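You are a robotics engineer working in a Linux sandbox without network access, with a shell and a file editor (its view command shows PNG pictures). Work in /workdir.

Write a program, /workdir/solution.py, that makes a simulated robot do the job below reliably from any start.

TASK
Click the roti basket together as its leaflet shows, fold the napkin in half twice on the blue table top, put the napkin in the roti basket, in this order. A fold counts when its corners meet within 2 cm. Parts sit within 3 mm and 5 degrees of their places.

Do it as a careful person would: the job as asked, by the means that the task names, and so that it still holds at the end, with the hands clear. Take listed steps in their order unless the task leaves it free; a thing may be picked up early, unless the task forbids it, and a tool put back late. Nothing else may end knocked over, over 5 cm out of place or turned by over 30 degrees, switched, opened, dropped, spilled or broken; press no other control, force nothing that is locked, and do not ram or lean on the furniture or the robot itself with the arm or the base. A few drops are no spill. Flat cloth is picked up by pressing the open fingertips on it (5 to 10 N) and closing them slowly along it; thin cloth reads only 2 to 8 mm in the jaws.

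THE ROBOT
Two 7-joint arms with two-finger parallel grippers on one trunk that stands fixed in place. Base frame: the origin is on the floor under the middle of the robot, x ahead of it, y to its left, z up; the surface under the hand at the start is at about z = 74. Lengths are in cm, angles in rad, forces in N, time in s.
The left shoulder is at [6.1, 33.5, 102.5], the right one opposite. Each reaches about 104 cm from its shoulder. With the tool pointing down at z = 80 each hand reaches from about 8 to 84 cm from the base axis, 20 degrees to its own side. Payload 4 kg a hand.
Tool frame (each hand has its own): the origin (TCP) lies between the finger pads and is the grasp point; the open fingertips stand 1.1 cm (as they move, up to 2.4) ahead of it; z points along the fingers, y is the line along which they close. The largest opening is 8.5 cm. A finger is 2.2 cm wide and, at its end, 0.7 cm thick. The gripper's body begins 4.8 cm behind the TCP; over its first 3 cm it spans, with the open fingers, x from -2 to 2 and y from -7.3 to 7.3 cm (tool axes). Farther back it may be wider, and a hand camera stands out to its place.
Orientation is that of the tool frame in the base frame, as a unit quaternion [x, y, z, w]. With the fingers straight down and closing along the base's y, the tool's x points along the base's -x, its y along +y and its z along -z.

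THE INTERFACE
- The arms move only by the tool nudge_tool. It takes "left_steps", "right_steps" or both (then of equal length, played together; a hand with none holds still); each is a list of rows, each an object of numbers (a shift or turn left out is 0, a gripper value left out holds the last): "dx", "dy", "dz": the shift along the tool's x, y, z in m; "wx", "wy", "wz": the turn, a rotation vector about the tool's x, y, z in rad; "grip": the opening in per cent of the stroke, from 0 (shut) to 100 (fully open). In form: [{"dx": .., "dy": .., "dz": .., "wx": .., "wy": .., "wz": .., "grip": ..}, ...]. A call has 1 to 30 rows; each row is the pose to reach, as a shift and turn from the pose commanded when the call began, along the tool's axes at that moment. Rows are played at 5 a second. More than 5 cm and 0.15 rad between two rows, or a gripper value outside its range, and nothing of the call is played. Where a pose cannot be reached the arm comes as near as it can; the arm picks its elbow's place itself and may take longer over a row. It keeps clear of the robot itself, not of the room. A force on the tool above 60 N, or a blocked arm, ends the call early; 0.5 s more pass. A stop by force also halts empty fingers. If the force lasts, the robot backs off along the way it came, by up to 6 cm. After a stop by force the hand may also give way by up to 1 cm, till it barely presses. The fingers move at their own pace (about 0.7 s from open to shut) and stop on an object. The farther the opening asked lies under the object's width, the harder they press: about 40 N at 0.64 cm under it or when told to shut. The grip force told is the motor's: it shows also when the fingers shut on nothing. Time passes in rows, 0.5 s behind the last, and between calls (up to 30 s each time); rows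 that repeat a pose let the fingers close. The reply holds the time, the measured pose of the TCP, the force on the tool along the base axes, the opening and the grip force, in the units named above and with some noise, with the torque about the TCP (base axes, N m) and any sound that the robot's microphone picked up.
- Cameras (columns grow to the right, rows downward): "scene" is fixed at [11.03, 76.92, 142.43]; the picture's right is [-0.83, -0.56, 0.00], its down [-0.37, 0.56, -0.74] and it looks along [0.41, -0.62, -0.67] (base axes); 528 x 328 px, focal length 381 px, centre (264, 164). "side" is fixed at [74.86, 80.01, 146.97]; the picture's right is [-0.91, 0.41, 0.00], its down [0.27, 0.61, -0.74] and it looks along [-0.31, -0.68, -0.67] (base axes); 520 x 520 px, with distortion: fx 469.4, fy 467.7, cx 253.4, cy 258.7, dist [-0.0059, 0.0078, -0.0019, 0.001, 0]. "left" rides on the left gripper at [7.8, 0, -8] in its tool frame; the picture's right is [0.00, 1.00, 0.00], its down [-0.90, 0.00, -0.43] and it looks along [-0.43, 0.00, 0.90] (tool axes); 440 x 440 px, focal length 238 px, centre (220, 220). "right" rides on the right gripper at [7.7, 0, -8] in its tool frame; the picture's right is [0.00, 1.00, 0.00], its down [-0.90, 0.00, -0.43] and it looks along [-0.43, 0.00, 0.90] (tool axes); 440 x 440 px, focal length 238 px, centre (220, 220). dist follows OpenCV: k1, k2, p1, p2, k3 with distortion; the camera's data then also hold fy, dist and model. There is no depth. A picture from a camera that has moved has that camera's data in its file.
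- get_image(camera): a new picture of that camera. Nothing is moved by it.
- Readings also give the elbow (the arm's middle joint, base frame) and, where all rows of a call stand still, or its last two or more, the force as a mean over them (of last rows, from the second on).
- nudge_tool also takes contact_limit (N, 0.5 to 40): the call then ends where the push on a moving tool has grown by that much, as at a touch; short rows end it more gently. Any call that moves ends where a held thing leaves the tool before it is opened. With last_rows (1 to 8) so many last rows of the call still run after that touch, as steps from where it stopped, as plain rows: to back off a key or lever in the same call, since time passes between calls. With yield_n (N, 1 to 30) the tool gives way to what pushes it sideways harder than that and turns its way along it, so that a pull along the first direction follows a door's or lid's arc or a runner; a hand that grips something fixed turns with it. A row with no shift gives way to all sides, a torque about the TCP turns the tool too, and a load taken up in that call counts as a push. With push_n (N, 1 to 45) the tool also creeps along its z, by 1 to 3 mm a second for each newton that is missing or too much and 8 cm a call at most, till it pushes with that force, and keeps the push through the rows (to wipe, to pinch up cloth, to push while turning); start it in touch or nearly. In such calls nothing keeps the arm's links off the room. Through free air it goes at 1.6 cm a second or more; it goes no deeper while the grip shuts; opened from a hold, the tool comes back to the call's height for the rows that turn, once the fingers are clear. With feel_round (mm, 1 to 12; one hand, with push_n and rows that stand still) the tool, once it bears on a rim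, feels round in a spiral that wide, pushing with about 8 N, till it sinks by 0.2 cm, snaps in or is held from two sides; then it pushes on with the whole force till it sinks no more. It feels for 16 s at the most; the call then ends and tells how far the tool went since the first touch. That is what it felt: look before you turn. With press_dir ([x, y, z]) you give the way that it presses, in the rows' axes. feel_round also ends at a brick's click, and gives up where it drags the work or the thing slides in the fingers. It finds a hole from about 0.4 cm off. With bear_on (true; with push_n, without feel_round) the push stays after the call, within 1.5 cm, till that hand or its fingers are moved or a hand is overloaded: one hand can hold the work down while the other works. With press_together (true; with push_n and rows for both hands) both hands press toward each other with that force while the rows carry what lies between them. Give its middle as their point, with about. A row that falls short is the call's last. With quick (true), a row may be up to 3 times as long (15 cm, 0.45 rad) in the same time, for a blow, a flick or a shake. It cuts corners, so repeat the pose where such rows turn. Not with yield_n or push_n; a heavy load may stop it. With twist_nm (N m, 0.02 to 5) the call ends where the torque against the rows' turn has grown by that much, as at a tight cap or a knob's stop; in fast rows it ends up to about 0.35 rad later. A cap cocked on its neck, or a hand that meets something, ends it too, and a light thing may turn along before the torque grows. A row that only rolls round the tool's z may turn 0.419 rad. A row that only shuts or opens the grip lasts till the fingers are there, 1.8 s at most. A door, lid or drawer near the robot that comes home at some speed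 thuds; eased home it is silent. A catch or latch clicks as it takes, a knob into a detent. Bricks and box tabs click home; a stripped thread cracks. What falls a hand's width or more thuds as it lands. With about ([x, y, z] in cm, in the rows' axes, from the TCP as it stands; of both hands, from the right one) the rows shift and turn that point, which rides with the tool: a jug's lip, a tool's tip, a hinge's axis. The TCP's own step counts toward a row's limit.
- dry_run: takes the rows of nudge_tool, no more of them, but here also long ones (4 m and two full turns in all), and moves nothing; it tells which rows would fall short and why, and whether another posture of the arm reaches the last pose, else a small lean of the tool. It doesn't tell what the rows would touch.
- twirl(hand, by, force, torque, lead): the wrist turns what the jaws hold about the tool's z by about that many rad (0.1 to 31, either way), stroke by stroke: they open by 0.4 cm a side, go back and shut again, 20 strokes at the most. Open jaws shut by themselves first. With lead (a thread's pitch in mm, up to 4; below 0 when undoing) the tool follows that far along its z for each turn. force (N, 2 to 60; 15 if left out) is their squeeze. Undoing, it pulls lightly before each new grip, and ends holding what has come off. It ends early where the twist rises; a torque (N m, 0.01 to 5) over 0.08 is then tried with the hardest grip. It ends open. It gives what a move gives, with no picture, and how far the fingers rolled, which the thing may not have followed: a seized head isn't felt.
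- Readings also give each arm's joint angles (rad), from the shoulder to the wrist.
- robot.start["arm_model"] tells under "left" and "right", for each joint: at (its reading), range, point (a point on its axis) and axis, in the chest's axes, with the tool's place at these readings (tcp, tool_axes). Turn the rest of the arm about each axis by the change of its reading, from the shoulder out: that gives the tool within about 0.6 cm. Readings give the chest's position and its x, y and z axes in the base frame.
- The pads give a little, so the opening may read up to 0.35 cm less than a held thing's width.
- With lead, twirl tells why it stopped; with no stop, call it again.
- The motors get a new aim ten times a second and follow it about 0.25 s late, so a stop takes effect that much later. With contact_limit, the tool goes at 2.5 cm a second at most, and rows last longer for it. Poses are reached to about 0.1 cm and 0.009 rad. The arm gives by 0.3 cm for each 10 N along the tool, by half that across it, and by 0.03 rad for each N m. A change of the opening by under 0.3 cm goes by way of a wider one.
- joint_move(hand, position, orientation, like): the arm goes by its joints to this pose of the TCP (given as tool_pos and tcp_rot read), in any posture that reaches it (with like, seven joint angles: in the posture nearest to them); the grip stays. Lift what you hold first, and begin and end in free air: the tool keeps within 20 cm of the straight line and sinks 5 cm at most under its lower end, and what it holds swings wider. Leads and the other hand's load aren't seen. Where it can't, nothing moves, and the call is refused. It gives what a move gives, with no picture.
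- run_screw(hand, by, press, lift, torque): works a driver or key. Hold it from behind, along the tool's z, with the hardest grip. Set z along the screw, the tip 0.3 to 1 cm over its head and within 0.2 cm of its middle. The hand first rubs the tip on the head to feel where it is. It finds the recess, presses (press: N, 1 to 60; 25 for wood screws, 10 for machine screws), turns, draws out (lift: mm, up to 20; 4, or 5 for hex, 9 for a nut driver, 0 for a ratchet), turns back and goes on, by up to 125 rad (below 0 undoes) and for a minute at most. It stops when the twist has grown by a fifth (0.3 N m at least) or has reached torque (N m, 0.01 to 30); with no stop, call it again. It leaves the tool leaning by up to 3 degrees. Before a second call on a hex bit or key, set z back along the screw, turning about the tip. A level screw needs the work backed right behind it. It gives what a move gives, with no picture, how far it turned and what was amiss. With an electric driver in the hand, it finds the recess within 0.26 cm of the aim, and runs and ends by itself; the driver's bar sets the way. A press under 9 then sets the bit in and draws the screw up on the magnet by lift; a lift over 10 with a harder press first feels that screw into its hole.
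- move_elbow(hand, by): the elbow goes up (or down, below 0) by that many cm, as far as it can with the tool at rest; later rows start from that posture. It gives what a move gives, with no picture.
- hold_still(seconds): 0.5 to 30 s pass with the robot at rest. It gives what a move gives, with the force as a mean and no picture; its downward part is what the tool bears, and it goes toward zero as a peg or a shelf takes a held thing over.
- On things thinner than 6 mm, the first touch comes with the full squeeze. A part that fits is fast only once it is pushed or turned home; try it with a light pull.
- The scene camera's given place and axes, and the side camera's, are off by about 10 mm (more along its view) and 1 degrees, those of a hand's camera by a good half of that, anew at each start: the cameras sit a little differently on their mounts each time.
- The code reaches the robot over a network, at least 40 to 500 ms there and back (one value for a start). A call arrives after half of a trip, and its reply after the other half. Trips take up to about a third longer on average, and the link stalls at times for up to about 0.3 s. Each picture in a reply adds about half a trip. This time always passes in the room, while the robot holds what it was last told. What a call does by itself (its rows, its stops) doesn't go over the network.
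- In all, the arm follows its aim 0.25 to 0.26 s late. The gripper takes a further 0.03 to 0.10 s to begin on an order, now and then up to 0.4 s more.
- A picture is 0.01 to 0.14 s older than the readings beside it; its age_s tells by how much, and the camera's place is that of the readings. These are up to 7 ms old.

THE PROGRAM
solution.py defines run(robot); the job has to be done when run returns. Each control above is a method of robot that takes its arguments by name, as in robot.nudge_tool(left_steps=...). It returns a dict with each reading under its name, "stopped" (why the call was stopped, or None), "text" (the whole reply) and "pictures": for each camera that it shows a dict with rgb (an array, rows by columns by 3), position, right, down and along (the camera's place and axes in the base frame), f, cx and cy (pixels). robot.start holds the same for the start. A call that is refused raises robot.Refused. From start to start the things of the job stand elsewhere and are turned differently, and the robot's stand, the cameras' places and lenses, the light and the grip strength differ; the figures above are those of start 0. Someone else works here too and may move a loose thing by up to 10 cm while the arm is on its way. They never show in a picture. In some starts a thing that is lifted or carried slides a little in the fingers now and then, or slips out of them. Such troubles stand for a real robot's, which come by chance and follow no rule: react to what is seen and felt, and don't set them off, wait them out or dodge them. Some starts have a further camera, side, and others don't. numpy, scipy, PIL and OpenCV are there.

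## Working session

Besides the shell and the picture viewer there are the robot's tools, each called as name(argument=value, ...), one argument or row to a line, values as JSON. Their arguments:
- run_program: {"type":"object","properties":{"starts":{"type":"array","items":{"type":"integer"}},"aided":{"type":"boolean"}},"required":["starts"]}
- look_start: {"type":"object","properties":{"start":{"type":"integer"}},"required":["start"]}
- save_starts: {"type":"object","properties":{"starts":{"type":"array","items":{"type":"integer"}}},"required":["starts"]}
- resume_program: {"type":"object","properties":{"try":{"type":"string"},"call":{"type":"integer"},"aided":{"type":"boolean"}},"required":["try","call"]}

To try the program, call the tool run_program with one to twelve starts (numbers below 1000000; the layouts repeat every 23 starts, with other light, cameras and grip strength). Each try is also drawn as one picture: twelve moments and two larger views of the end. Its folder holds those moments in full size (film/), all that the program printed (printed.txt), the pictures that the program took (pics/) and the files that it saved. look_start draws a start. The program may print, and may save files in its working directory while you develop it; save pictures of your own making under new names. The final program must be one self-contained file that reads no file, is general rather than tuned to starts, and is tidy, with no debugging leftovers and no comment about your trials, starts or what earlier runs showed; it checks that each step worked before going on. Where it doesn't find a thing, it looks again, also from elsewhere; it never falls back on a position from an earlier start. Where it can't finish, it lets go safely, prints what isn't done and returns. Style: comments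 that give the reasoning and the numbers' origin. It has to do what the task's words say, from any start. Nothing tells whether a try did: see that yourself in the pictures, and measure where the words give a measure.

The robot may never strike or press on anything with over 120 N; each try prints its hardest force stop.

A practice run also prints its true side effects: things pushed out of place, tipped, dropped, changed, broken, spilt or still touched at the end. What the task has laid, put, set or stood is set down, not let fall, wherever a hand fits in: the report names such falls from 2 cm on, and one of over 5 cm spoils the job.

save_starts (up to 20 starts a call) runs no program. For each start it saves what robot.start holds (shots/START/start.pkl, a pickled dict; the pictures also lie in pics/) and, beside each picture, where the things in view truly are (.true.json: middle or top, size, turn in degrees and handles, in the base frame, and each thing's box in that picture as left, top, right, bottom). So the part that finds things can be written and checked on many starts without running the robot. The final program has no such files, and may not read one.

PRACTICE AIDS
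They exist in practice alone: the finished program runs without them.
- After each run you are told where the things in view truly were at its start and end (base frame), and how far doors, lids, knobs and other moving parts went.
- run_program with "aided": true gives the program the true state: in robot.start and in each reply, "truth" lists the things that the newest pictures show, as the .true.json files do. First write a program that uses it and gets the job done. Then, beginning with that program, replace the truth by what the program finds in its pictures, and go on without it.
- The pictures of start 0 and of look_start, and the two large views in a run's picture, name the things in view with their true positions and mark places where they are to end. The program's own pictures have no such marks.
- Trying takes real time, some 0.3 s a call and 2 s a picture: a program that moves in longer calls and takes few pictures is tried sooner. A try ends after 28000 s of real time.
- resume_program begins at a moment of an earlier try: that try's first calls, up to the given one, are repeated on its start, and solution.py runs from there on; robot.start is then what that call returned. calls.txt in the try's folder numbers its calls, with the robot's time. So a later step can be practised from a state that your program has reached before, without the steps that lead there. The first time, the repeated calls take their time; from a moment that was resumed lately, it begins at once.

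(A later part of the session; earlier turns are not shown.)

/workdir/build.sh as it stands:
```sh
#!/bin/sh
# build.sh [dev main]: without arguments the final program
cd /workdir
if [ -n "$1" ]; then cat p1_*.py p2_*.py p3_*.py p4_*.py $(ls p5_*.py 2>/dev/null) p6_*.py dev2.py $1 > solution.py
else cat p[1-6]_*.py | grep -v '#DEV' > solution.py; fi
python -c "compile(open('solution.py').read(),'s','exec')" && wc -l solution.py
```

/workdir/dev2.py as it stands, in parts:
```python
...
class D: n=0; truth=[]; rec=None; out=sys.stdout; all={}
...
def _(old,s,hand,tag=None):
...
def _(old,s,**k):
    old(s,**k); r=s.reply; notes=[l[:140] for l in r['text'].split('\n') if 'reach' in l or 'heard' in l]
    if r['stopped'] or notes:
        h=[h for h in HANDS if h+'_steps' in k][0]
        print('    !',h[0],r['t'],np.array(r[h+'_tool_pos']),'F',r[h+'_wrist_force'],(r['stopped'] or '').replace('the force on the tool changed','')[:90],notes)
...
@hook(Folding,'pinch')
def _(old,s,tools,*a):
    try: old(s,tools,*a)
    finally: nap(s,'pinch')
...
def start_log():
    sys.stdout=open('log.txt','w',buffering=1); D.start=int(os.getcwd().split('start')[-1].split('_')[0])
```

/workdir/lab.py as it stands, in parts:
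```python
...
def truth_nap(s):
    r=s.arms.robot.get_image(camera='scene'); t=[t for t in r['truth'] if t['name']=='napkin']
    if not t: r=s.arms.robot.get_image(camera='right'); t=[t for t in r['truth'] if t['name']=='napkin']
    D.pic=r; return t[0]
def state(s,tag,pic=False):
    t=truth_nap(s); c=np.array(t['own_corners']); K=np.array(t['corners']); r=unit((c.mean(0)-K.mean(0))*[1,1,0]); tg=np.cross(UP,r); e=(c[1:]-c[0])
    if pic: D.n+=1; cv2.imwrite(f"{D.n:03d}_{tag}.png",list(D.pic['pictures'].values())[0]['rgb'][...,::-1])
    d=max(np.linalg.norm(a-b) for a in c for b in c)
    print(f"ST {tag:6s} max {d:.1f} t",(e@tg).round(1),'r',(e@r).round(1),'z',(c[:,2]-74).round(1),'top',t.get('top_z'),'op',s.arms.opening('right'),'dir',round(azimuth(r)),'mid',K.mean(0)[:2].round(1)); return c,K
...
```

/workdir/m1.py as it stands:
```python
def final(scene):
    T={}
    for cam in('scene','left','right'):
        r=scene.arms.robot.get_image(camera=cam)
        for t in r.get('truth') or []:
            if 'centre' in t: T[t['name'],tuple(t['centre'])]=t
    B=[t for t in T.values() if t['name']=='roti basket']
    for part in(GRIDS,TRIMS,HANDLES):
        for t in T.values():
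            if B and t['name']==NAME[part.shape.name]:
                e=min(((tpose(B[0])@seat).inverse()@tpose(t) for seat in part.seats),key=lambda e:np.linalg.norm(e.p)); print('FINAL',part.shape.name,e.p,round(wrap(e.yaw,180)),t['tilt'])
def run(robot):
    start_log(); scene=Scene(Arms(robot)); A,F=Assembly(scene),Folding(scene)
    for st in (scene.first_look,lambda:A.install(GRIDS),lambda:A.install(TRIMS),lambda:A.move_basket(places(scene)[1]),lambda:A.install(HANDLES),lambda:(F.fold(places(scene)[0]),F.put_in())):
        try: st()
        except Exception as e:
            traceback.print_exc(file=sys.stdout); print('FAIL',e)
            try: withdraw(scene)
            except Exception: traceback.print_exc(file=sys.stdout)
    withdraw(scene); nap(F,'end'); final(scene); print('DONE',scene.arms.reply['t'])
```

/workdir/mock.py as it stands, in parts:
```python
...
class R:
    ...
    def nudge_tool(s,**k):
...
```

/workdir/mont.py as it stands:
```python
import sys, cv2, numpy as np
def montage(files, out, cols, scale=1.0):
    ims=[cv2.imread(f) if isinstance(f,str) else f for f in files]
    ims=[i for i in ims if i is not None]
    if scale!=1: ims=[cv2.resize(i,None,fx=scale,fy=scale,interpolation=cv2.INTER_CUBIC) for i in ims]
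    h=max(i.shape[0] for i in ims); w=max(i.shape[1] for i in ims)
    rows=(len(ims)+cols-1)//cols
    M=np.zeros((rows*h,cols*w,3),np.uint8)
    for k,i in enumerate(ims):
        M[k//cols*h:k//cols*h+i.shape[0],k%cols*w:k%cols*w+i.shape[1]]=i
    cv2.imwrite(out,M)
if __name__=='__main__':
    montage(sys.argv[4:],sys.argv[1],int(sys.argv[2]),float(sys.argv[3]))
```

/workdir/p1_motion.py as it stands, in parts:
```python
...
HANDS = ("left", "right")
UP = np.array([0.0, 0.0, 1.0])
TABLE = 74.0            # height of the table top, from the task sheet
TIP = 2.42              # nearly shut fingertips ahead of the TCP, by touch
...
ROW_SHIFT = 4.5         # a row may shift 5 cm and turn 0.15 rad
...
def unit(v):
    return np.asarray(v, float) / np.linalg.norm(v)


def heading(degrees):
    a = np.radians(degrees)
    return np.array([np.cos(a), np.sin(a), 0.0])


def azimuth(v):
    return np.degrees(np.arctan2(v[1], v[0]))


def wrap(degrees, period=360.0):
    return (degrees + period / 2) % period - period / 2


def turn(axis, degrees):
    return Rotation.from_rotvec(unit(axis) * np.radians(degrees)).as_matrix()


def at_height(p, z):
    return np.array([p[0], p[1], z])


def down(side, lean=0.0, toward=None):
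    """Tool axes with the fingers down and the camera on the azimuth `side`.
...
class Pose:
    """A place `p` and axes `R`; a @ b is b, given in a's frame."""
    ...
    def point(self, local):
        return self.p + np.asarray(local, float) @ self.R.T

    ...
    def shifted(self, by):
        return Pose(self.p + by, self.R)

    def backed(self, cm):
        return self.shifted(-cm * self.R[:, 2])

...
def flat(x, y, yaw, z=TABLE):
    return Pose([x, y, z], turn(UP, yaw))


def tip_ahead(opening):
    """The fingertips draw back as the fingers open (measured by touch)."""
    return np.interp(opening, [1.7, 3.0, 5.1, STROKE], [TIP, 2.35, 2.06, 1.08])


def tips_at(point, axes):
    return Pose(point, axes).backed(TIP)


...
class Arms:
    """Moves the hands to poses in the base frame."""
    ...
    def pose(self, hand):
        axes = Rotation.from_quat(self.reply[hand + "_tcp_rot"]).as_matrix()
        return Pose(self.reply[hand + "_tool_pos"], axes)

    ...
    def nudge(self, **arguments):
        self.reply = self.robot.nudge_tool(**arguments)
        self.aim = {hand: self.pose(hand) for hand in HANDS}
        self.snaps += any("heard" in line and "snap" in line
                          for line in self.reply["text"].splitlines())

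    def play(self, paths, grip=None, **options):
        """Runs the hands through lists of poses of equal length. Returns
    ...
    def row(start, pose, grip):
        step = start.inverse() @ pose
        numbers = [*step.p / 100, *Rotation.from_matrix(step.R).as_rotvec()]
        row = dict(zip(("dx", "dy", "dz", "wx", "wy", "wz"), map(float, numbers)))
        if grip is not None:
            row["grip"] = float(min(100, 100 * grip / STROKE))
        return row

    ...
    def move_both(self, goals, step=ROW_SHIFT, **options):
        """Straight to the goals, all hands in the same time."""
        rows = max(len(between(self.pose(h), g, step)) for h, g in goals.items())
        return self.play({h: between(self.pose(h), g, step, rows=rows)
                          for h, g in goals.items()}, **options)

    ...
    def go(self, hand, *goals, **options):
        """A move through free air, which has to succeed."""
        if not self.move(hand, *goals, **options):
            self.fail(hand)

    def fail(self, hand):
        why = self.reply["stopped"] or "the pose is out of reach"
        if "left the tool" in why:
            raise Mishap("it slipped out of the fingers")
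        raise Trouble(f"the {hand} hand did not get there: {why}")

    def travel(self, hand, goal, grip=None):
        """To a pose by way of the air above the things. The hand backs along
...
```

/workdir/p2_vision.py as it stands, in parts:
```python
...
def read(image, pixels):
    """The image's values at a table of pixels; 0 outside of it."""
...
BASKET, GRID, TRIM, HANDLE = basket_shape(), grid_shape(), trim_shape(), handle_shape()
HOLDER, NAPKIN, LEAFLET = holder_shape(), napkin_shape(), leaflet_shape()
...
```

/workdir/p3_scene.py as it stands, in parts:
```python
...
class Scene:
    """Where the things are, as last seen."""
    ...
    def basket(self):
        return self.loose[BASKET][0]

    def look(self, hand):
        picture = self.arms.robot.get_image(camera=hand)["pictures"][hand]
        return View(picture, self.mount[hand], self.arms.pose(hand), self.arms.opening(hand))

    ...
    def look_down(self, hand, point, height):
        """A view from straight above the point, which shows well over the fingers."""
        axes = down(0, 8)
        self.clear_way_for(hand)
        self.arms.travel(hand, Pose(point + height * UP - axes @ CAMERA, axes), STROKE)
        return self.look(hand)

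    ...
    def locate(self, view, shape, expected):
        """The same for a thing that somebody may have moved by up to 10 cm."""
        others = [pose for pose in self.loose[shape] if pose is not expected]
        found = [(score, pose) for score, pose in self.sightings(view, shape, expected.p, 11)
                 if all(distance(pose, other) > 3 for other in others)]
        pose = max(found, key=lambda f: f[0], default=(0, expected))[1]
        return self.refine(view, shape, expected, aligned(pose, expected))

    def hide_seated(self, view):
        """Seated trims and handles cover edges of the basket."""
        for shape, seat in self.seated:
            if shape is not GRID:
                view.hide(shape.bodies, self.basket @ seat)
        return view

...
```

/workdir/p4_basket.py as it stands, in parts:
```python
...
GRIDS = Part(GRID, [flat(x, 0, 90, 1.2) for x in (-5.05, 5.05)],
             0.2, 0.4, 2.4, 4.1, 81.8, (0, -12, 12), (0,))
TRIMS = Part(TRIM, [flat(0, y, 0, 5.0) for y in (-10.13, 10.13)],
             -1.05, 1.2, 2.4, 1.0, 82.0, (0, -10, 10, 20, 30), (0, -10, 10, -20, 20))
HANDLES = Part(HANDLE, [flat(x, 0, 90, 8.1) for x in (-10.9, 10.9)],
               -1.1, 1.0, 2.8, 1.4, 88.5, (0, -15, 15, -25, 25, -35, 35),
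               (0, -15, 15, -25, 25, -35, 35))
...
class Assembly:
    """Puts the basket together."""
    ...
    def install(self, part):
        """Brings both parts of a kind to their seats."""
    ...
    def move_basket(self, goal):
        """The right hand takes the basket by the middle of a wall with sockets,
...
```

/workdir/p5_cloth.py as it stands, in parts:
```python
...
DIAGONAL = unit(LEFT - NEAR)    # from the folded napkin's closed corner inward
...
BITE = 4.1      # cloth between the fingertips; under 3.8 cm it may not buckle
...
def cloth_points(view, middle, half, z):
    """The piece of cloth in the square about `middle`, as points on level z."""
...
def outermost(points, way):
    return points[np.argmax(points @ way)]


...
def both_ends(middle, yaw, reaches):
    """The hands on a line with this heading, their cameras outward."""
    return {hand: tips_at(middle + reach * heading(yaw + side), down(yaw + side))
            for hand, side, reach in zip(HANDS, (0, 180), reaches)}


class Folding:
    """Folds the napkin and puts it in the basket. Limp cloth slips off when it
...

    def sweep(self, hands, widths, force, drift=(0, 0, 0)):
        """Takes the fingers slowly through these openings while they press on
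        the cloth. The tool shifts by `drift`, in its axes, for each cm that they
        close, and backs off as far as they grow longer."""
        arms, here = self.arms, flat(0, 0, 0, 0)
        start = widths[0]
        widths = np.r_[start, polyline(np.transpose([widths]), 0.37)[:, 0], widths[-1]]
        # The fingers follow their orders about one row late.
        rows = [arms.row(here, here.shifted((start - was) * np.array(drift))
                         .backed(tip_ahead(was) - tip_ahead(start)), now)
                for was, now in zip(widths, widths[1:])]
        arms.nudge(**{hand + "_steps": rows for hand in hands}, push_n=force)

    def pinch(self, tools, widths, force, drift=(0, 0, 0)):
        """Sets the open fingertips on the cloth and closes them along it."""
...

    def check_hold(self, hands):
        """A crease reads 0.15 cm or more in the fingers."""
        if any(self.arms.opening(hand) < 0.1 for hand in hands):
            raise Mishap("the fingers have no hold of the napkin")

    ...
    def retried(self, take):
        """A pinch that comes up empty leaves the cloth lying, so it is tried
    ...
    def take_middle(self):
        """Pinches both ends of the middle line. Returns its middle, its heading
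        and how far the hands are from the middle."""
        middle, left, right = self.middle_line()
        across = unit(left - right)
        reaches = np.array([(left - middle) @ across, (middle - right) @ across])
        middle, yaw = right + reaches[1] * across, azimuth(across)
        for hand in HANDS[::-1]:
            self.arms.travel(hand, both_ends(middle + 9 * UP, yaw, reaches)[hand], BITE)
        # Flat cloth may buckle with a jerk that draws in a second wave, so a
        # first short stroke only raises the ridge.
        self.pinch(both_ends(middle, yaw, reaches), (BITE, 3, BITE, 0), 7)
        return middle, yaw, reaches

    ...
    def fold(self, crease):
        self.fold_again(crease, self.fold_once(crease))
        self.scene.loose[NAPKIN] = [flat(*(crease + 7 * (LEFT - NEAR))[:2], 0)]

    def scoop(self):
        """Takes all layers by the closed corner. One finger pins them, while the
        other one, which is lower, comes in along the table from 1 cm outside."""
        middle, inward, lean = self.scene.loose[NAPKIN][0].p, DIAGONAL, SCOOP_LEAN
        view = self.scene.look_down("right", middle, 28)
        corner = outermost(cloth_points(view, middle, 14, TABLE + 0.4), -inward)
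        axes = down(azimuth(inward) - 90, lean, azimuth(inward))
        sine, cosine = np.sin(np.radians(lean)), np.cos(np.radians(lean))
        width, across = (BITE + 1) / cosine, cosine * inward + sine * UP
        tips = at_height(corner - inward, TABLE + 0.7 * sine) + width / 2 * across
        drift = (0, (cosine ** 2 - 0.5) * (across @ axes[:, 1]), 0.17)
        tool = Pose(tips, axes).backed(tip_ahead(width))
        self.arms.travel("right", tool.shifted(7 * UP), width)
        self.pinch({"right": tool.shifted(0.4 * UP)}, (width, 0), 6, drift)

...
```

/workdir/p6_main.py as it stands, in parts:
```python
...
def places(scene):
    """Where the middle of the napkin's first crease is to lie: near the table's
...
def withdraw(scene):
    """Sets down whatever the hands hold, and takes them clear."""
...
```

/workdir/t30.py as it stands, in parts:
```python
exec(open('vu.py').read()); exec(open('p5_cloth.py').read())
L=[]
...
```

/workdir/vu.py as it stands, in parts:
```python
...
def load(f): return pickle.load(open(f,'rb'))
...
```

```bash
cd /workdir && cat >> lab.py <<'E'
def resume(robot):
    import glob,fcntl
    start_log()
    with open(f'/workdir/q{D.start}.txt','r+') as f:
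        fcntl.flock(f,fcntl.LOCK_EX); L=f.read().splitlines(); f.seek(0); f.truncate(); f.write(''.join(l+'\n' for l in L[1:]))
    V=eval(L[0]); print('VAR',V)
    recs=[pickle.load(open(f,'rb')) for f in sorted(glob.glob(f"/workdir/runs/{V['run']:03d}_start{D.start}/*.pkl"))]
    st=pickle.load(open(f'/workdir/shots/{D.start%23}/start.pkl','rb')); r=robot.nudge_tool(right_steps=[{}])
    class R: pass
    p=R(); p.start=st; a=Arms(p); a.robot=robot; a.reply=r; a.aim={h:a.pose(h) for h in HANDS}
    d=[x for x in recs if x['last']['t']>=r['t']-2][0]; s=Scene(a); SH={x.name:x for x in s.loose}; s.near_edge,s.right_end=d['bounds']
    for n,v in d['loose'].items(): s.loose[SH[n]]=[Pose(*x) for x in v]
    s.seated=[(SH[n],Pose(*x)) for n,x in d['seated']]
    for x in recs: s.mount[x['cam']]=Pose(*x['mount'])
    return s,Folding(s),a,V
E
cat > l5.py <<'E'
def trace(F,tag,az):
    t=truth_nap(F); c=np.array(t['own_corners']); tip=F.arms.pose('right').point([0,0,TIP]); r=unit((c.mean(0)-tip)*[1,1,0]); tg=np.cross(UP,r); e=c[1:]-c[0]
    rad=np.linalg.norm(c-tip,axis=1)
    print(f"TR {tag:>6} max {max(np.linalg.norm(a-b) for a in c for b in c):.1f} t",(e@tg).round(1),'r',(e@r).round(1),'z',(c[:,2]-74).round(1),'az',round(azimuth(r)),f"L {rad[0]:.1f}")
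    if V.get('pics'): F.scene.look('right','tr') if V['pics']==2 else None; D.n+=1; cv2.imwrite(f"{D.n:03d}_tr.png",list(D.pic['pictures'].values())[0]['rgb'][...,::-1])
def scoop(F,bite,lean,off=0):
    middle,inward=F.scene.loose[NAPKIN][0].p,DIAGONAL
    view=F.scene.look_down("right",middle,28); corner=outermost(cloth_points(view,middle,14,TABLE+0.4),-inward)+off*np.cross(UP,inward)
    axes=down(azimuth(inward)-90,lean,azimuth(inward)); sine,cosine=np.sin(np.radians(lean)),np.cos(np.radians(lean))
    width,across=(bite+1)/cosine,cosine*inward+sine*UP
    tips=at_height(corner-inward,TABLE+0.7*sine)+width/2*across
    drift=(0,(cosine**2-0.5)*(across@axes[:,1]),0.17); tool=Pose(tips,axes).backed(tip_ahead(width))
    F.arms.travel("right",tool.shifted(7*UP),width); F.pinch({"right":tool.shifted(0.4*UP)},(width,0),6,drift)
def run(robot):
    global V
    scene,F,arms,V=resume(robot); hand='right'; g=V.get; state(F,'flat')
    scene.locate(scene.hide_seated(scene.look_down(hand,scene.basket.p,30)),BASKET,scene.basket)
    scoop(F,g('bite',4.2),g('lean',10),g('off',0)); trace(F,'pinch',0)
    start=at_height(arms.pose(hand).point([0,0,TIP]),TABLE); first,last=45,90+g('skew',30)+wrap(scene.basket.yaw,180); H=g('H',9.5); back=g('back',0); end=g('end',-8)
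    tool=lambda p,z,trail=last,lean=0:tips_at(p+z*UP,down(trail-90,lean,trail))
    before=lambda cm:at_height(scene.basket.p,TABLE)+cm*heading(last)+g('side',0)*heading(last-90)
    arms.go(hand,tool(start-DIAGONAL,2.5,first,10),tool((start+before(17))/2,H-2,(first+2*last)/3,5+back/2),tool(before(17),H-.5,last,back),step=1.2); trace(F,'17',0)
    zs=lambda s:np.interp(s,[end,end+3.5,end+11],[g('zend',3.7),g('zend',3.7)+2.3,H])
    for s in np.linspace(17,end,g('n',8)+1)[1:]:
        arms.go(hand,tool(before(s),zs(s),last,back),step=g('step',1.1)); trace(F,f'{s:.0f}',0)
    P=arms.pose(hand); arms.play({hand:[P]*2},grip=2.5); arms.go(hand,P.backed(3),tool(before(-3),16),step=1)
    state(F,'end'); scene.look_down(hand,scene.basket.p,30)
E
cat lab.py l5.py > _m.py; sh build.sh _m.py; echo "dict(run=38,pics=1,n=12)" > q22.txt;  echo "dict(run=38,pics=1,n=12)" > q7.txt; for s in 7 20 17 1 21; do t=$(grep -h 'NAP fold2' runs/038_start$s/log.txt | cut -d' ' -f3); echo $s $(grep " $t s nudge" runs/038_start$s/calls.txt); done
```

```text
1816 solution.py
7 252 455.2 s nudge_tool
20 231 421.9 s nudge_tool
17 217 461.9 s nudge_tool
1 215 392.5 s nudge_tool
21 212 368.5 s nudge_tool
```

resume_program(
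  try="038_start22",
  call=252,
  aided=true,
)

```text
start 22: the program ran to its end; ended at 493 s after 46 calls; force stops 0; side effects: none; picture: runs/043_start22/film.png
truly, at the start (base frame, cm): roti basket middle [57.1, -36.4, 76.2], turned -94.0 degrees; steam grid middle [51.9, 24.3, 74.8], turned 79.0 degrees; steam grid middle [48.4, 40.1, 74.8], turned 75.0 degrees; basket handle middle [68.0, 33.7, 77.2], turned -90.0 degrees; rim trim middle [40.9, -34.6, 74.6], turned -104.0 degrees; basket handle middle [68.0, 26.8, 77.2], turned -90.0 degrees; rim trim middle [83.6, -35.8, 74.6], turned 53.0 degrees; napkin middle [57.6, -2.8, 74.0], its own corners [[41.3, 12.2, 74.1], [42.6, -18.1, 74.1], [73.0, -17.3, 74.2], [71.6, 12.9, 74.1]], 100% lying open; blue table top top [70.0, -6.7, 74.0], turned -90.0 degrees; roti basket top [57.1, -36.4, 75.2], turned -94.0 degrees; roti basket leaflet middle [91.2, -1.8, 87.3], turned -87.0 degrees
truly, at the end (base frame, cm): roti basket middle [54.4, -32.2, 76.2], turned -7.0 degrees; steam grid middle [59.6, -32.7, 75.2], turned 173.0 degrees; steam grid middle [49.5, -31.4, 75.2], turned 173.0 degrees; basket handle middle [43.6, -30.9, 80.0], turned 174.0 degrees; rim trim middle [53.3, -42.2, 78.3], turned -7.0 degrees; basket handle middle [65.2, -33.4, 80.0], turned 173.0 degrees; rim trim middle [55.6, -22.1, 78.3], turned 173.0 degrees; napkin middle [55.7, -33.8, 75.8], its own corners [[51.8, -23.7, 75.3], [51.0, -25.1, 75.8], [50.4, -25.3, 75.5], [51.4, -24.7, 75.5]], 28% lying open; blue table top top [70.0, -6.7, 74.0], turned -90.0 degrees; roti basket top [54.4, -32.2, 75.2], turned -7.0 degrees
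```

```bash
cd /workdir; grep -v '^NAP\|refine' runs/043_start22/log.txt
```

```text
VAR {'run': 38, 'pics': 1, 'n': 12}
ST flat   max 1.0 t [-0.4  0.6  0.5] r [-0.6 -0.2 -0.8] z [0.1 0.5 0.3 0.2] top 76.5 op 0.01 dir 48 mid [46.7 14.5]
TR  pinch max 1.0 t [-0.2  0.7  0.5] r [-0.7 -0.3 -0.8] z [0.1 0.5 0.3 0.2] az 50 L 16.8
TR     17 max 0.9 t [-0.3  0.4  0.4] r [-0.7 -0.4 -0.8] z [0.1 0.4 0.3 0.2] az 109 L 14.1
TR     15 max 0.9 t [-0.3  0.4  0.3] r [-0.6 -0.3 -0.8] z [0.1 0.4 0.3 0.2] az 112 L 13.9
TR     13 max 0.9 t [-0.3  0.4  0.4] r [-0.7 -0.4 -0.8] z [0.1 0.4 0.3 0.2] az 108 L 14.3
TR     11 max 0.9 t [-0.2  0.5  0.4] r [-0.7 -0.3 -0.8] z [0.1 0.4 0.3 0.2] az 104 L 14.8
TR      9 max 0.9 t [-0.3  0.5  0.5] r [-0.7 -0.3 -0.7] z [0.1 0.4 0.3 0.2] az 102 L 15.6
TR      7 max 1.3 t [0.5 1.2 0.5] r [-0.9 -0.5 -0.7] z [0.1 0.3 0.2 0.2] az 105 L 16.3
TR      4 max 1.4 t [0.6 1.3 0.4] r [-0.9 -0.4 -0.6] z [0.1 0.3 0.2 0.2] az 108 L 16.5
TR      2 max 2.1 t [0.7 1.7 0.7] r [-0.3 -0.2 -0.5] z [0.1 1.8 1.3 0.7] az 110 L 16.9
TR      0 max 3.0 t [0.4 1.2 0.1] r [0.1 0.2 0.4] z [1.5 4.5 3.9 3.6] az 111 L 16.6
TR     -2 max 1.3 t [0.4 0.9 0. ] r [0.1 0.6 0. ] z [3.8 3.7 3.2 3.5] az 117 L 13.4
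TR     -4 max 1.8 t [1.  1.6 0.4] r [-0.3 -0.1 -0.2] z [2.9 2.2 2.  2.4] az 114 L 15.3
TR     -6 max 2.2 t [1.4 2.  0.7] r [-1.1 -1.  -0.9] z [1.3 1.8 1.6 1.6] az 114 L 16.8
TR     -8 max 2.1 t [1.3 1.9 0.7] r [-1.  -0.8 -0.7] z [1.3 1.8 1.5 1.5] az 113 L 17.0
ST end    max 2.1 t [1.3 1.9 0.8] r [-0.9 -0.8 -0.7] z [1.3 1.8 1.5 1.5] top 77.6 op 2.51 dir 115 mid [ 55.3 -33.6]
```

```bash
cd /workdir && cat > trm.py <<'E'
import cv2,glob,sys
from mont import montage
d=sys.argv[1]; x0,y0,w,h=map(int,sys.argv[2:6]); z=float(sys.argv[6]); f=sorted(glob.glob(f'runs/{d}/0*_tr.png'))[int(sys.argv[7]):]
montage([cv2.resize(cv2.imread(x)[y0:y0+h,x0:x0+w],None,fx=z,fy=z,interpolation=cv2.INTER_CUBIC) for x in f],'v.png',4)
E
python trm.py 043_start22 165 130 120 120 3.6 2; ls runs/043_start22/pics | head; python -c "
import pickle;d=pickle.load(open('/workdir/shots/22/start.pkl','rb'));print(d['pictures'].keys())"
```

```text
294_scene.json
294_scene.png
296_right.json
296_right.png
298_right.json
298_right.png
305_scene.json
305_scene.png
306_scene.json
306_scene.png
dict_keys(['scene', 'right', 'left', 'side'])
```

View /workdir/v.png

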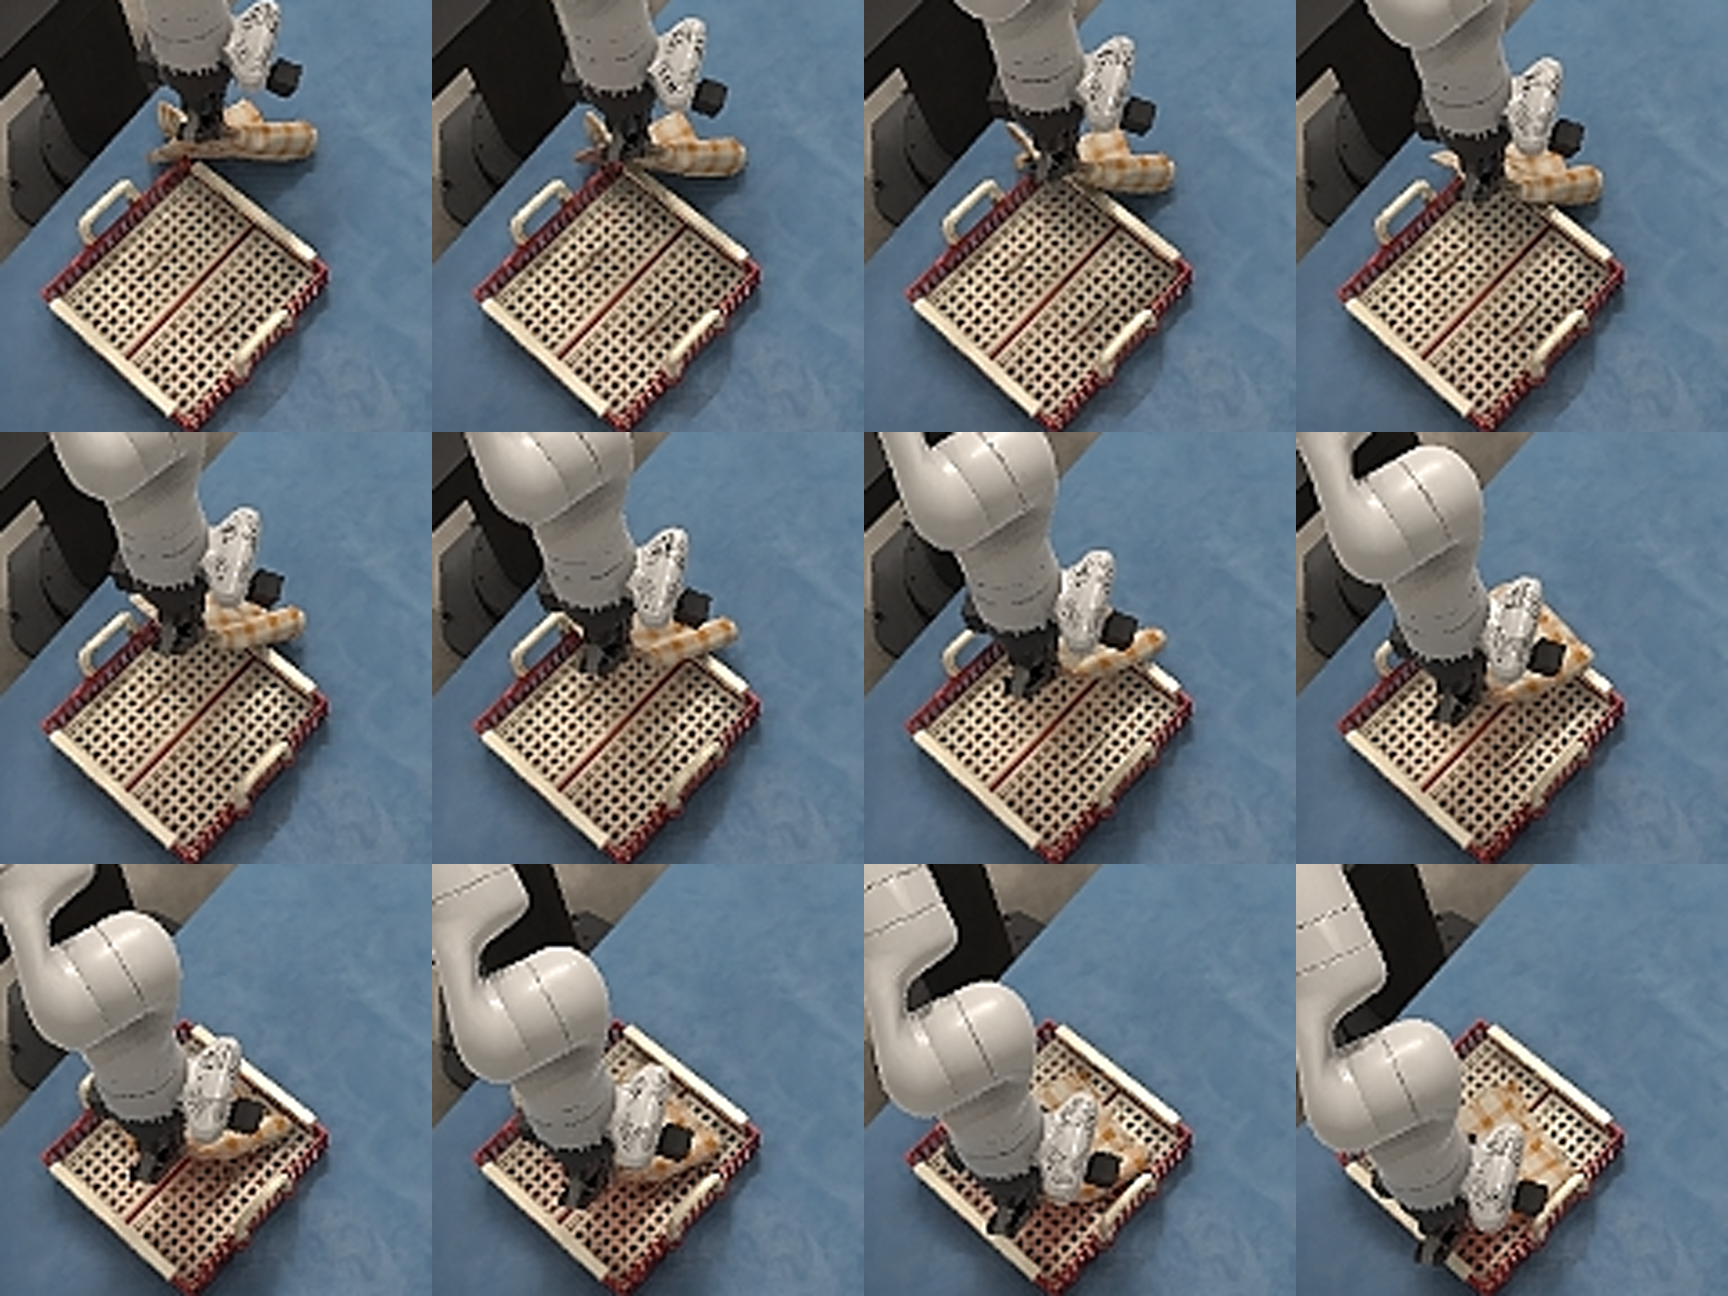

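```bash
cd /workdir && cat > q22.txt <<'E'
dict(run=38,skew=10,side=0,end=-7.5,n=12)
dict(run=38,skew=20,side=1,H=12.5,end=-7.5,n=12)
dict(run=38,skew=20,side=1,bite=7,end=-6,n=12,H=10.5,zend=3)
E
```

```text
(no output)
```

resume_program(
  try="038_start22",
  call=252,
  aided=true,
)

```text
start 22: the program ran to its end; ended at 492 s after 46 calls; force stops 0; side effects: none; picture: runs/044_start22/film.png
truly, at the start (base frame, cm): roti basket middle [57.1, -36.4, 76.2], turned -94.0 degrees; steam grid middle [51.9, 24.3, 74.8], turned 79.0 degrees; steam grid middle [48.4, 40.1, 74.8], turned 75.0 degrees; basket handle middle [68.0, 33.7, 77.2], turned -90.0 degrees; rim trim middle [40.9, -34.6, 74.6], turned -104.0 degrees; basket handle middle [68.0, 26.8, 77.2], turned -90.0 degrees; rim trim middle [83.6, -35.8, 74.6], turned 53.0 degrees; napkin middle [57.6, -2.8, 74.0], its own corners [[41.3, 12.2, 74.1], [42.6, -18.1, 74.1], [73.0, -17.3, 74.2], [71.6, 12.9, 74.1]], 100% lying open; blue table top top [70.0, -6.7, 74.0], turned -90.0 degrees; roti basket top [57.1, -36.4, 75.2], turned -94.0 degrees; roti basket leaflet middle [91.2, -1.8, 87.3], turned -87.0 degrees
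truly, at the end (base frame, cm): roti basket middle [54.4, -32.7, 76.2], turned -6.0 degrees; steam grid middle [59.6, -33.1, 75.2], turned 174.0 degrees; steam grid middle [49.5, -31.9, 75.2], turned 173.0 degrees; basket handle middle [43.6, -31.5, 80.0], turned 174.0 degrees; rim trim middle [53.3, -42.8, 78.3], turned -7.0 degrees; basket handle middle [65.2, -33.9, 80.0], turned 174.0 degrees; rim trim middle [55.5, -22.6, 78.3], turned 174.0 degrees; napkin middle [54.9, -34.6, 76.0], its own corners [[55.7, -23.5, 75.3], [51.6, -25.5, 75.7], [51.6, -25.6, 75.4], [55.0, -24.3, 75.4]], 27% lying open; blue table top top [70.0, -6.7, 74.0], turned -90.0 degrees; roti basket top [54.4, -32.7, 75.2], turned -6.0 degrees
```

resume_program(
  try="038_start22",
  call=252,
  aided=true,
)

```text
start 22: the program ran to its end; ended at 492 s after 46 calls; force stops 0; side effects: none; picture: runs/045_start22/film.png
truly, at the start (base frame, cm): roti basket middle [57.1, -36.4, 76.2], turned -94.0 degrees; steam grid middle [51.9, 24.3, 74.8], turned 79.0 degrees; steam grid middle [48.4, 40.1, 74.8], turned 75.0 degrees; basket handle middle [68.0, 33.7, 77.2], turned -90.0 degrees; rim trim middle [40.9, -34.6, 74.6], turned -104.0 degrees; basket handle middle [68.0, 26.8, 77.2], turned -90.0 degrees; rim trim middle [83.6, -35.8, 74.6], turned 53.0 degrees; napkin middle [57.6, -2.8, 74.0], its own corners [[41.3, 12.2, 74.1], [42.6, -18.1, 74.1], [73.0, -17.3, 74.2], [71.6, 12.9, 74.1]], 100% lying open; blue table top top [70.0, -6.7, 74.0], turned -90.0 degrees; roti basket top [57.1, -36.4, 75.2], turned -94.0 degrees; roti basket leaflet middle [91.2, -1.8, 87.3], turned -87.0 degrees
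truly, at the end (base frame, cm): roti basket middle [54.4, -32.1, 76.2], turned -6.0 degrees; steam grid middle [59.6, -32.6, 75.2], turned 173.0 degrees; steam grid middle [49.5, -31.3, 75.2], turned 173.0 degrees; basket handle middle [43.6, -30.9, 80.0], turned 174.0 degrees; rim trim middle [53.2, -42.2, 78.3], turned -7.0 degrees; basket handle middle [65.2, -33.3, 80.0], turned 173.0 degrees; rim trim middle [55.5, -22.0, 78.3], turned 173.0 degrees; napkin middle [55.2, -33.8, 76.0], its own corners [[51.1, -24.1, 75.3], [51.0, -25.1, 75.8], [50.4, -25.1, 75.6], [51.0, -24.9, 75.5]], 26% lying open; blue table top top [70.0, -6.7, 74.0], turned -90.0 degrees; roti basket top [54.4, -32.1, 75.2], turned -6.0 degrees
```

resume_program(
  try="038_start22",
  call=252,
  aided=true,
)

```text
start 22: the program ran to its end; ended at 496 s after 46 calls; force stops 0; side effects: none; picture: runs/046_start22/film.png
truly, at the start (base frame, cm): roti basket middle [57.1, -36.4, 76.2], turned -94.0 degrees; steam grid middle [51.9, 24.3, 74.8], turned 79.0 degrees; steam grid middle [48.4, 40.1, 74.8], turned 75.0 degrees; basket handle middle [68.0, 33.7, 77.2], turned -90.0 degrees; rim trim middle [40.9, -34.6, 74.6], turned -104.0 degrees; basket handle middle [68.0, 26.8, 77.2], turned -90.0 degrees; rim trim middle [83.6, -35.8, 74.6], turned 53.0 degrees; napkin middle [57.6, -2.8, 74.0], its own corners [[41.3, 12.2, 74.1], [42.6, -18.1, 74.1], [73.0, -17.3, 74.2], [71.6, 12.9, 74.1]], 100% lying open; blue table top top [70.0, -6.7, 74.0], turned -90.0 degrees; roti basket top [57.1, -36.4, 75.2], turned -94.0 degrees; roti basket leaflet middle [91.2, -1.8, 87.3], turned -87.0 degrees
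truly, at the end (base frame, cm): roti basket middle [54.4, -32.1, 76.2], turned -6.0 degrees; steam grid middle [59.6, -32.6, 75.2], turned 173.0 degrees; steam grid middle [49.5, -31.3, 75.2], turned 173.0 degrees; basket handle middle [43.6, -30.9, 80.0], turned 174.0 degrees; rim trim middle [53.2, -42.2, 78.3], turned -7.0 degrees; basket handle middle [65.2, -33.3, 80.0], turned 173.0 degrees; rim trim middle [55.5, -22.0, 78.3], turned 173.0 degrees; napkin middle [55.5, -33.9, 75.9], its own corners [[50.8, -23.9, 75.3], [50.8, -25.7, 76.1], [50.2, -25.6, 76.1], [50.7, -25.1, 75.7]], 27% lying open; blue table top top [70.0, -6.7, 74.0], turned -90.0 degrees; roti basket top [54.4, -32.1, 75.2], turned -6.0 degrees
```

```bash
cd /workdir; for r in 044 045 046; do grep -v '^NAP\|refine' runs/${r}_start22/log.txt; done
```

```text
VAR {'run': 38, 'skew': 10, 'side': 0, 'end': -7.5, 'n': 12}
ST flat   max 1.0 t [-0.4  0.6  0.5] r [-0.6 -0.2 -0.8] z [0.1 0.5 0.3 0.2] top 76.5 op 0.01 dir 48 mid [46.7 14.5]
TR  pinch max 1.0 t [-0.1  0.7  0.5] r [-0.8 -0.3 -0.8] z [0.1 0.5 0.3 0.2] az 51 L 16.5
TR     17 max 0.9 t [0.2 0.7 0.5] r [-0.8 -0.6 -0.8] z [0.1 0.5 0.2 0.2] az 107 L 13.7
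TR     15 max 1.0 t [0.2 0.7 0.4] r [-0.8 -0.7 -0.8] z [0.1 0.4 0.2 0.2] az 106 L 13.5
TR     13 max 1.1 t [0.4 0.9 0.5] r [-0.8 -0.7 -0.8] z [0.1 0.4 0.2 0.2] az 101 L 13.8
TR     11 max 1.4 t [0.7 1.2 0.5] r [-0.7 -0.7 -0.8] z [0.1 0.4 0.3 0.2] az 95 L 14.1
TR      9 max 1.9 t [1.2 1.6 0.4] r [-1.1 -1.1 -0.8] z [0.1 0.4 0.2 0.2] az 92 L 15.1
TR      7 max 3.1 t [2.5 2.7 0.4] r [-1.4 -1.5 -0.8] z [0.1 0.2 0.1 0.2] az 91 L 16.0
TR      5 max 4.0 t [3.4 3.7 0.5] r [-1.5 -1.6 -0.6] z [0.1 0.1 0.1 0.2] az 92 L 16.5
TR      3 max 4.1 t [3.7 3.7 0.5] r [-1.4 -1.9 -0.6] z [0.1 0.7 0.3 0.2] az 92 L 16.6
TR      1 max 5.4 t [3.8 3.5 0.4] r [-0.3 -0.4  0.3] z [1.4 5.3 4.4 3.2] az 96 L 15.6
TR     -1 max 4.2 t [3.8 3.7 0.5] r [0.8 0.8 0.1] z [5.7 4.2 3.9 5.4] az 95 L 10.9
TR     -3 max 4.7 t [3.7 3.6 0.6] r [0.8 0.8 0. ] z [4.9 2.3 2.  4.4] az 94 L 12.9
TR     -5 max 4.5 t [4.1 4.  0.6] r [-0.9 -0.9 -0.3] z [3.1 1.5 1.3 2.6] az 95 L 15.4
TR     -8 max 4.7 t [4.4 4.3 0.9] r [-1.6 -1.7 -0.6] z [1.3 1.6 1.4 1.4] az 95 L 16.8
ST end    max 4.6 t [4.4 4.4 0.8] r [-1.3 -1.4 -0.7] z [1.3 1.7 1.4 1.4] top 79.9 op 2.54 dir 100 mid [ 55.1 -34. ]
VAR {'run': 38, 'skew': 20, 'side': 1, 'H': 12.5, 'end': -7.5, 'n': 12}
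ST flat   max 1.0 t [-0.4  0.6  0.5] r [-0.6 -0.2 -0.8] z [0.1 0.5 0.3 0.2] top 76.5 op 0.01 dir 48 mid [46.7 14.5]
TR  pinch max 1.0 t [-0.1  0.7  0.5] r [-0.6 -0.3 -0.8] z [0.1 0.5 0.3 0.2] az 50 L 16.5
TR     17 max 0.9 t [-0.1  0.5  0.5] r [-0.6 -0.3 -0.7] z [0.1 0.4 0.3 0.2] az 119 L 14.4
TR     15 max 0.9 t [0.  0.5 0.5] r [-0.8 -0.3 -0.8] z [0.1 0.3 0.2 0.2] az 115 L 14.8
TR     13 max 0.9 t [0.1 0.5 0.5] r [-0.8 -0.3 -0.7] z [0.1 0.4 0.3 0.2] az 110 L 14.7
TR     11 max 0.9 t [0.1 0.6 0.5] r [-0.8 -0.4 -0.8] z [0.1 0.4 0.2 0.2] az 110 L 14.7
TR      9 max 1.0 t [0.1 0.5 0.4] r [-0.9 -0.4 -0.7] z [0.1 0.4 0.2 0.2] az 105 L 15.4
TR      7 max 0.9 t [0.3 0.8 0.4] r [-0.9 -0.4 -0.6] z [0.1 0.3 0.2 0.2] az 103 L 16.2
TR      5 max 1.0 t [0.5 0.8 0.4] r [-0.7 -0.4 -0.5] z [0.1 0.7 0.4 0.4] az 106 L 16.8
TR      3 max 1.7 t [0.1 0.5 0. ] r [ 0.  -0.  -0.1] z [0.3 2.  1.5 1.3] az 108 L 16.8
TR      1 max 1.8 t [0.4 0.6 0. ] r [-0.4 -0.3 -0.4] z [2.5 4.2 3.7 3.5] az 109 L 16.6
TR     -1 max 0.6 t [0.4 0.5 0. ] r [-0.   0.  -0.1] z [3.4 3.3 3.2 3.2] az 115 L 13.6
TR     -3 max 0.7 t [0.7 0.7 0.2] r [-0.3 -0.1 -0.2] z [2.8 2.6 2.6 2.5] az 113 L 15.0
TR     -5 max 1.2 t [0.8 0.9 0.4] r [-0.7 -0.6 -0.6] z [1.3 1.7 1.4 1.4] az 112 L 16.4
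TR     -8 max 1.2 t [0.8 0.9 0.4] r [-0.8 -0.6 -0.6] z [1.3 1.8 1.6 1.4] az 114 L 16.4
ST end    max 1.3 t [0.5 1.1 0.5] r [-0.8 -0.6 -0.7] z [1.3 1.8 1.6 1.5] top 78.6 op 2.44 dir 117 mid [ 55.  -32.8]
VAR {'run': 38, 'skew': 20, 'side': 1, 'bite': 7, 'end': -6, 'n': 12, 'H': 10.5, 'zend': 3}
ST flat   max 1.0 t [-0.4  0.6  0.5] r [-0.6 -0.2 -0.8] z [0.1 0.5 0.3 0.2] top 76.5 op 0.01 dir 48 mid [46.7 14.5]
TR  pinch max 1.0 t [-0.2  0.6  0.5] r [-0.7 -0.3 -0.8] z [0.1 0.5 0.2 0.2] az 55 L 14.8
TR     17 max 0.9 t [-0.2  0.5  0.4] r [-0.8 -0.4 -0.8] z [0.1 0.4 0.3 0.2] az 112 L 13.0
TR     15 max 0.9 t [-0.2  0.5  0.5] r [-0.8 -0.4 -0.8] z [0.1 0.4 0.3 0.2] az 114 L 13.0
TR     13 max 1.0 t [-0.1  0.5  0.5] r [-0.8 -0.5 -0.9] z [0.1 0.4 0.3 0.2] az 111 L 13.1
TR     11 max 1.0 t [-0.2  0.6  0.5] r [-0.8 -0.5 -0.9] z [0.1 0.4 0.3 0.2] az 109 L 13.3
TR      9 max 1.1 t [0.2 0.6 0.4] r [-1.1 -0.7 -0.9] z [0.1 0.3 0.3 0.2] az 104 L 13.8
TR      7 max 1.3 t [0.6 1.  0.5] r [-1.2 -0.8 -0.8] z [0.1 0.3 0.2 0.2] az 103 L 14.7
TR      6 max 1.4 t [0.6 1.  0.5] r [-1.2 -0.9 -0.9] z [0.1 0.7 0.5 0.3] az 108 L 15.3
TR      4 max 2.2 t [0.1 0.6 0.1] r [-0.4 -0.3 -0.5] z [0.5 2.7 2.4 1.7] az 111 L 15.3
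TR      2 max 1.6 t [0.5 0.7 0.2] r [-1.2 -0.8 -1. ] z [6.  5.  4.8 5.4] az 129 L 12.1
TR     -0 max 1.4 t [0.4 0.6 0. ] r [-0.3 -0.1 -0.2] z [3.4 2.6 2.2 2.6] az 121 L 12.8
TR     -2 max 1.3 t [0.7 1.  0.3] r [-0.8 -0.4 -0.4] z [2.9 2.1 2.1 2.2] az 114 L 13.6
TR     -4 max 2.0 t [1.1 1.4 0.7] r [-1.6 -1.3 -1.1] z [1.3 1.9 1.8 1.5] az 117 L 14.9
TR     -6 max 2.0 t [1.1 1.4 0.6] r [-1.5 -1.2 -1. ] z [1.3 2.1 2.1 1.7] az 117 L 15.2
ST end    max 2.0 t [0.8 1.3 0.6] r [-1.6 -1.2 -1. ] z [1.3 2.1 2.1 1.7] top 78.0 op 2.5 dir 117 mid [ 55.1 -33.7]
```

```bash
cd /workdir
python - <<'E'
s=open('p5_cloth.py').read()
a=s.index('    def sweep(self'); b=s.index('    def check_hold')
s=s[:a]+'''    def pinch(self, tools, width, force, drift=(0, 0, 0), ease=0.0):
        """Sets the open fingertips on the cloth and closes them slowly along it.
        The tool shifts by `drift`, in its axes, for each cm that they close.
        From the opening `ease` on they stop pressing."""
        arms, here = self.arms, flat(0, 0, 0, 0)

        def together(rows, **options):
            arms.nudge(**{hand + "_steps": rows for hand in tools}, **options)

        def closing(start, end):
            widths = np.r_[start, np.linspace(start, end, 2 + int((start - end) / 0.38)), end]
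            # The fingers follow their orders about one row late.
            return [arms.row(here, here.shifted((start - was) * np.array(drift)), now)
                    for was, now in zip(widths, widths[1:])]

        for height, step in ((5, ROW_SHIFT), (0.8, 1.5)):
            goals = {hand: tool.shifted(height * UP) for hand, tool in tools.items()}
            if not arms.move_both(goals, step, grip=width):
                arms.fail(" or the ".join(tools))
        together([{}] * 8, push_n=force)
        together(closing(width, ease), push_n=force)
        if ease:
            together([arms.row(here, here.backed(0.35), None)])
            together(closing(ease, 0))
        together([{}] * 2)
        self.check_hold(tools)

'''+s[b:]
s=s.replace('''        # Flat cloth may buckle with a jerk that draws in a second wave, so a
        # first short stroke only raises the ridge.
        self.pinch(both_ends(middle, yaw, reaches), (BITE, 3, BITE, 0), 7)''','''        # Once the ridge stands, pressing fingers would only crumple it.
        self.pinch(both_ends(middle, yaw, reaches), BITE, 7, ease=2.3)''')
s=s.replace('(width, 0), 6, drift)','width, 6, drift)').replace("(across @ axes[:, 1]), 0.17)","(across @ axes[:, 1]), 0.1)")
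open('p5_cloth.py','w').write(s)
s=open('dev2.py').read()
s=s.replace('''def _(old,s,tools,*a):
    try: old(s,tools,*a)''','''def _(old,s,tools,*a,**k):
    try: old(s,tools,*a,**k)''')
open('dev2.py','w').write(s)
E
cat > tr.py <<'E'
def trace(F,tag):
    t=truth_nap(F); c=np.array(t['own_corners']); tip=F.arms.pose('right').point([0,0,TIP]); r=unit((c.mean(0)-tip)*[1,1,0]); tg=np.cross(UP,r); e=c[1:]-c[0]
    print(f"TR {tag:>6} max {max(np.linalg.norm(a-b) for a in c for b in c):.1f} t",(e@tg).round(1),'r',(e@r).round(1),'z',(c[:,2]-74).round(1),'az',round(azimuth(r)),f"L {np.linalg.norm(c[0]-tip):.1f}")
    D.n+=1; cv2.imwrite(f"{D.n:03d}_tr.png",list(D.pic['pictures'].values())[0]['rgb'][...,::-1])
def transfer(F,V):
    scene,arms,hand,g=F.scene,F.arms,'right',V.get; print('VAR',V); state(F,'flat')
    scene.locate(scene.hide_seated(scene.look_down(hand,scene.basket.p,30)),BASKET,scene.basket)
    F.retried(F.scoop)
    start=at_height(arms.pose(hand).point([0,0,TIP]),TABLE); first,last=45,90+g('skew',20)+wrap(scene.basket.yaw,180); H=g('H',12.5); back=g('back',0); end=g('end',-7.5); roll=g('roll',0)
    tool=lambda p,z,trail=last,lean=0,roll=0:tips_at(p+z*UP,turn(heading(trail),roll)@down(trail-90,lean,trail))
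    before=lambda cm:at_height(scene.basket.p,TABLE)+cm*heading(last)+g('side',1)*heading(last-90)
    arms.go(hand,tool(start-DIAGONAL,2.5,first,10),tool((start+before(18))/2,8,(first+2*last)/3,5+back/2,roll/2),tool(before(18),min(H,12),last,back,roll),step=1.2); trace(F,'18')
    zs=lambda s:np.interp(s,[end,end+3.5,g('s1',4),14,18],[3.7,6.3,H,H,min(H,12)])
    for ss in ((14,10,6),(4,2,0),(-2,end+3.5),(end,)):
        arms.go(hand,*[tool(before(s),zs(s),last,back,roll*np.interp(s,[end,2],[0,1])) for s in ss],step=g('step',1.1)); trace(F,f'{ss[-1]:.0f}')
    P=arms.pose(hand); arms.play({hand:[P]*2},grip=2.5); arms.go(hand,P.backed(3),tool(before(-3),16),step=1)
    state(F,'end'); scene.look_down(hand,scene.basket.p,30)
def pipeline(robot,last):
    start_log(); scene=Scene(Arms(robot)); A,F=Assembly(scene),Folding(scene)
    for st in (scene.first_look,lambda:A.install(GRIDS),lambda:A.install(TRIMS),lambda:A.move_basket(places(scene)[1]),lambda:A.install(HANDLES),lambda:(F.fold(places(scene)[0]),last(F))):
        try: st()
        except Exception as e:
            traceback.print_exc(file=sys.stdout); print('FAIL',e)
            try: withdraw(scene)
            except Exception: traceback.print_exc(file=sys.stdout)
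    withdraw(scene); final(scene); print('DONE',scene.arms.reply['t'])
E
sed -n '1,/^def run/p' m1.py | sed '$d' >> tr.py
cat > l6.py <<'E'
STARTS=[14,8,11,12,16,15,6,22,7,20,3,9]
VARS=[dict(H=H,skew=sk,roll=ro) for H in(12.5,14.5,16.5) for sk in(18,28) for ro in(0,20)]
def run(robot): pipeline(robot,lambda F:transfer(F,VARS[STARTS.index(D.start)]))
E
cat lab.py tr.py l6.py > _m.py; sh build.sh _m.py; python -c "
exec(open('p1_motion.py').read())
R=turn(heading(103),20)@down(13); print('M side vector',turn(heading(103),20)@heading(193), R[:,2])"
```

```text
1829 solution.py
M side vector [-0.91560836 -0.21138485  0.34202014] [-0.33325419 -0.07693779 -0.93969262]
```

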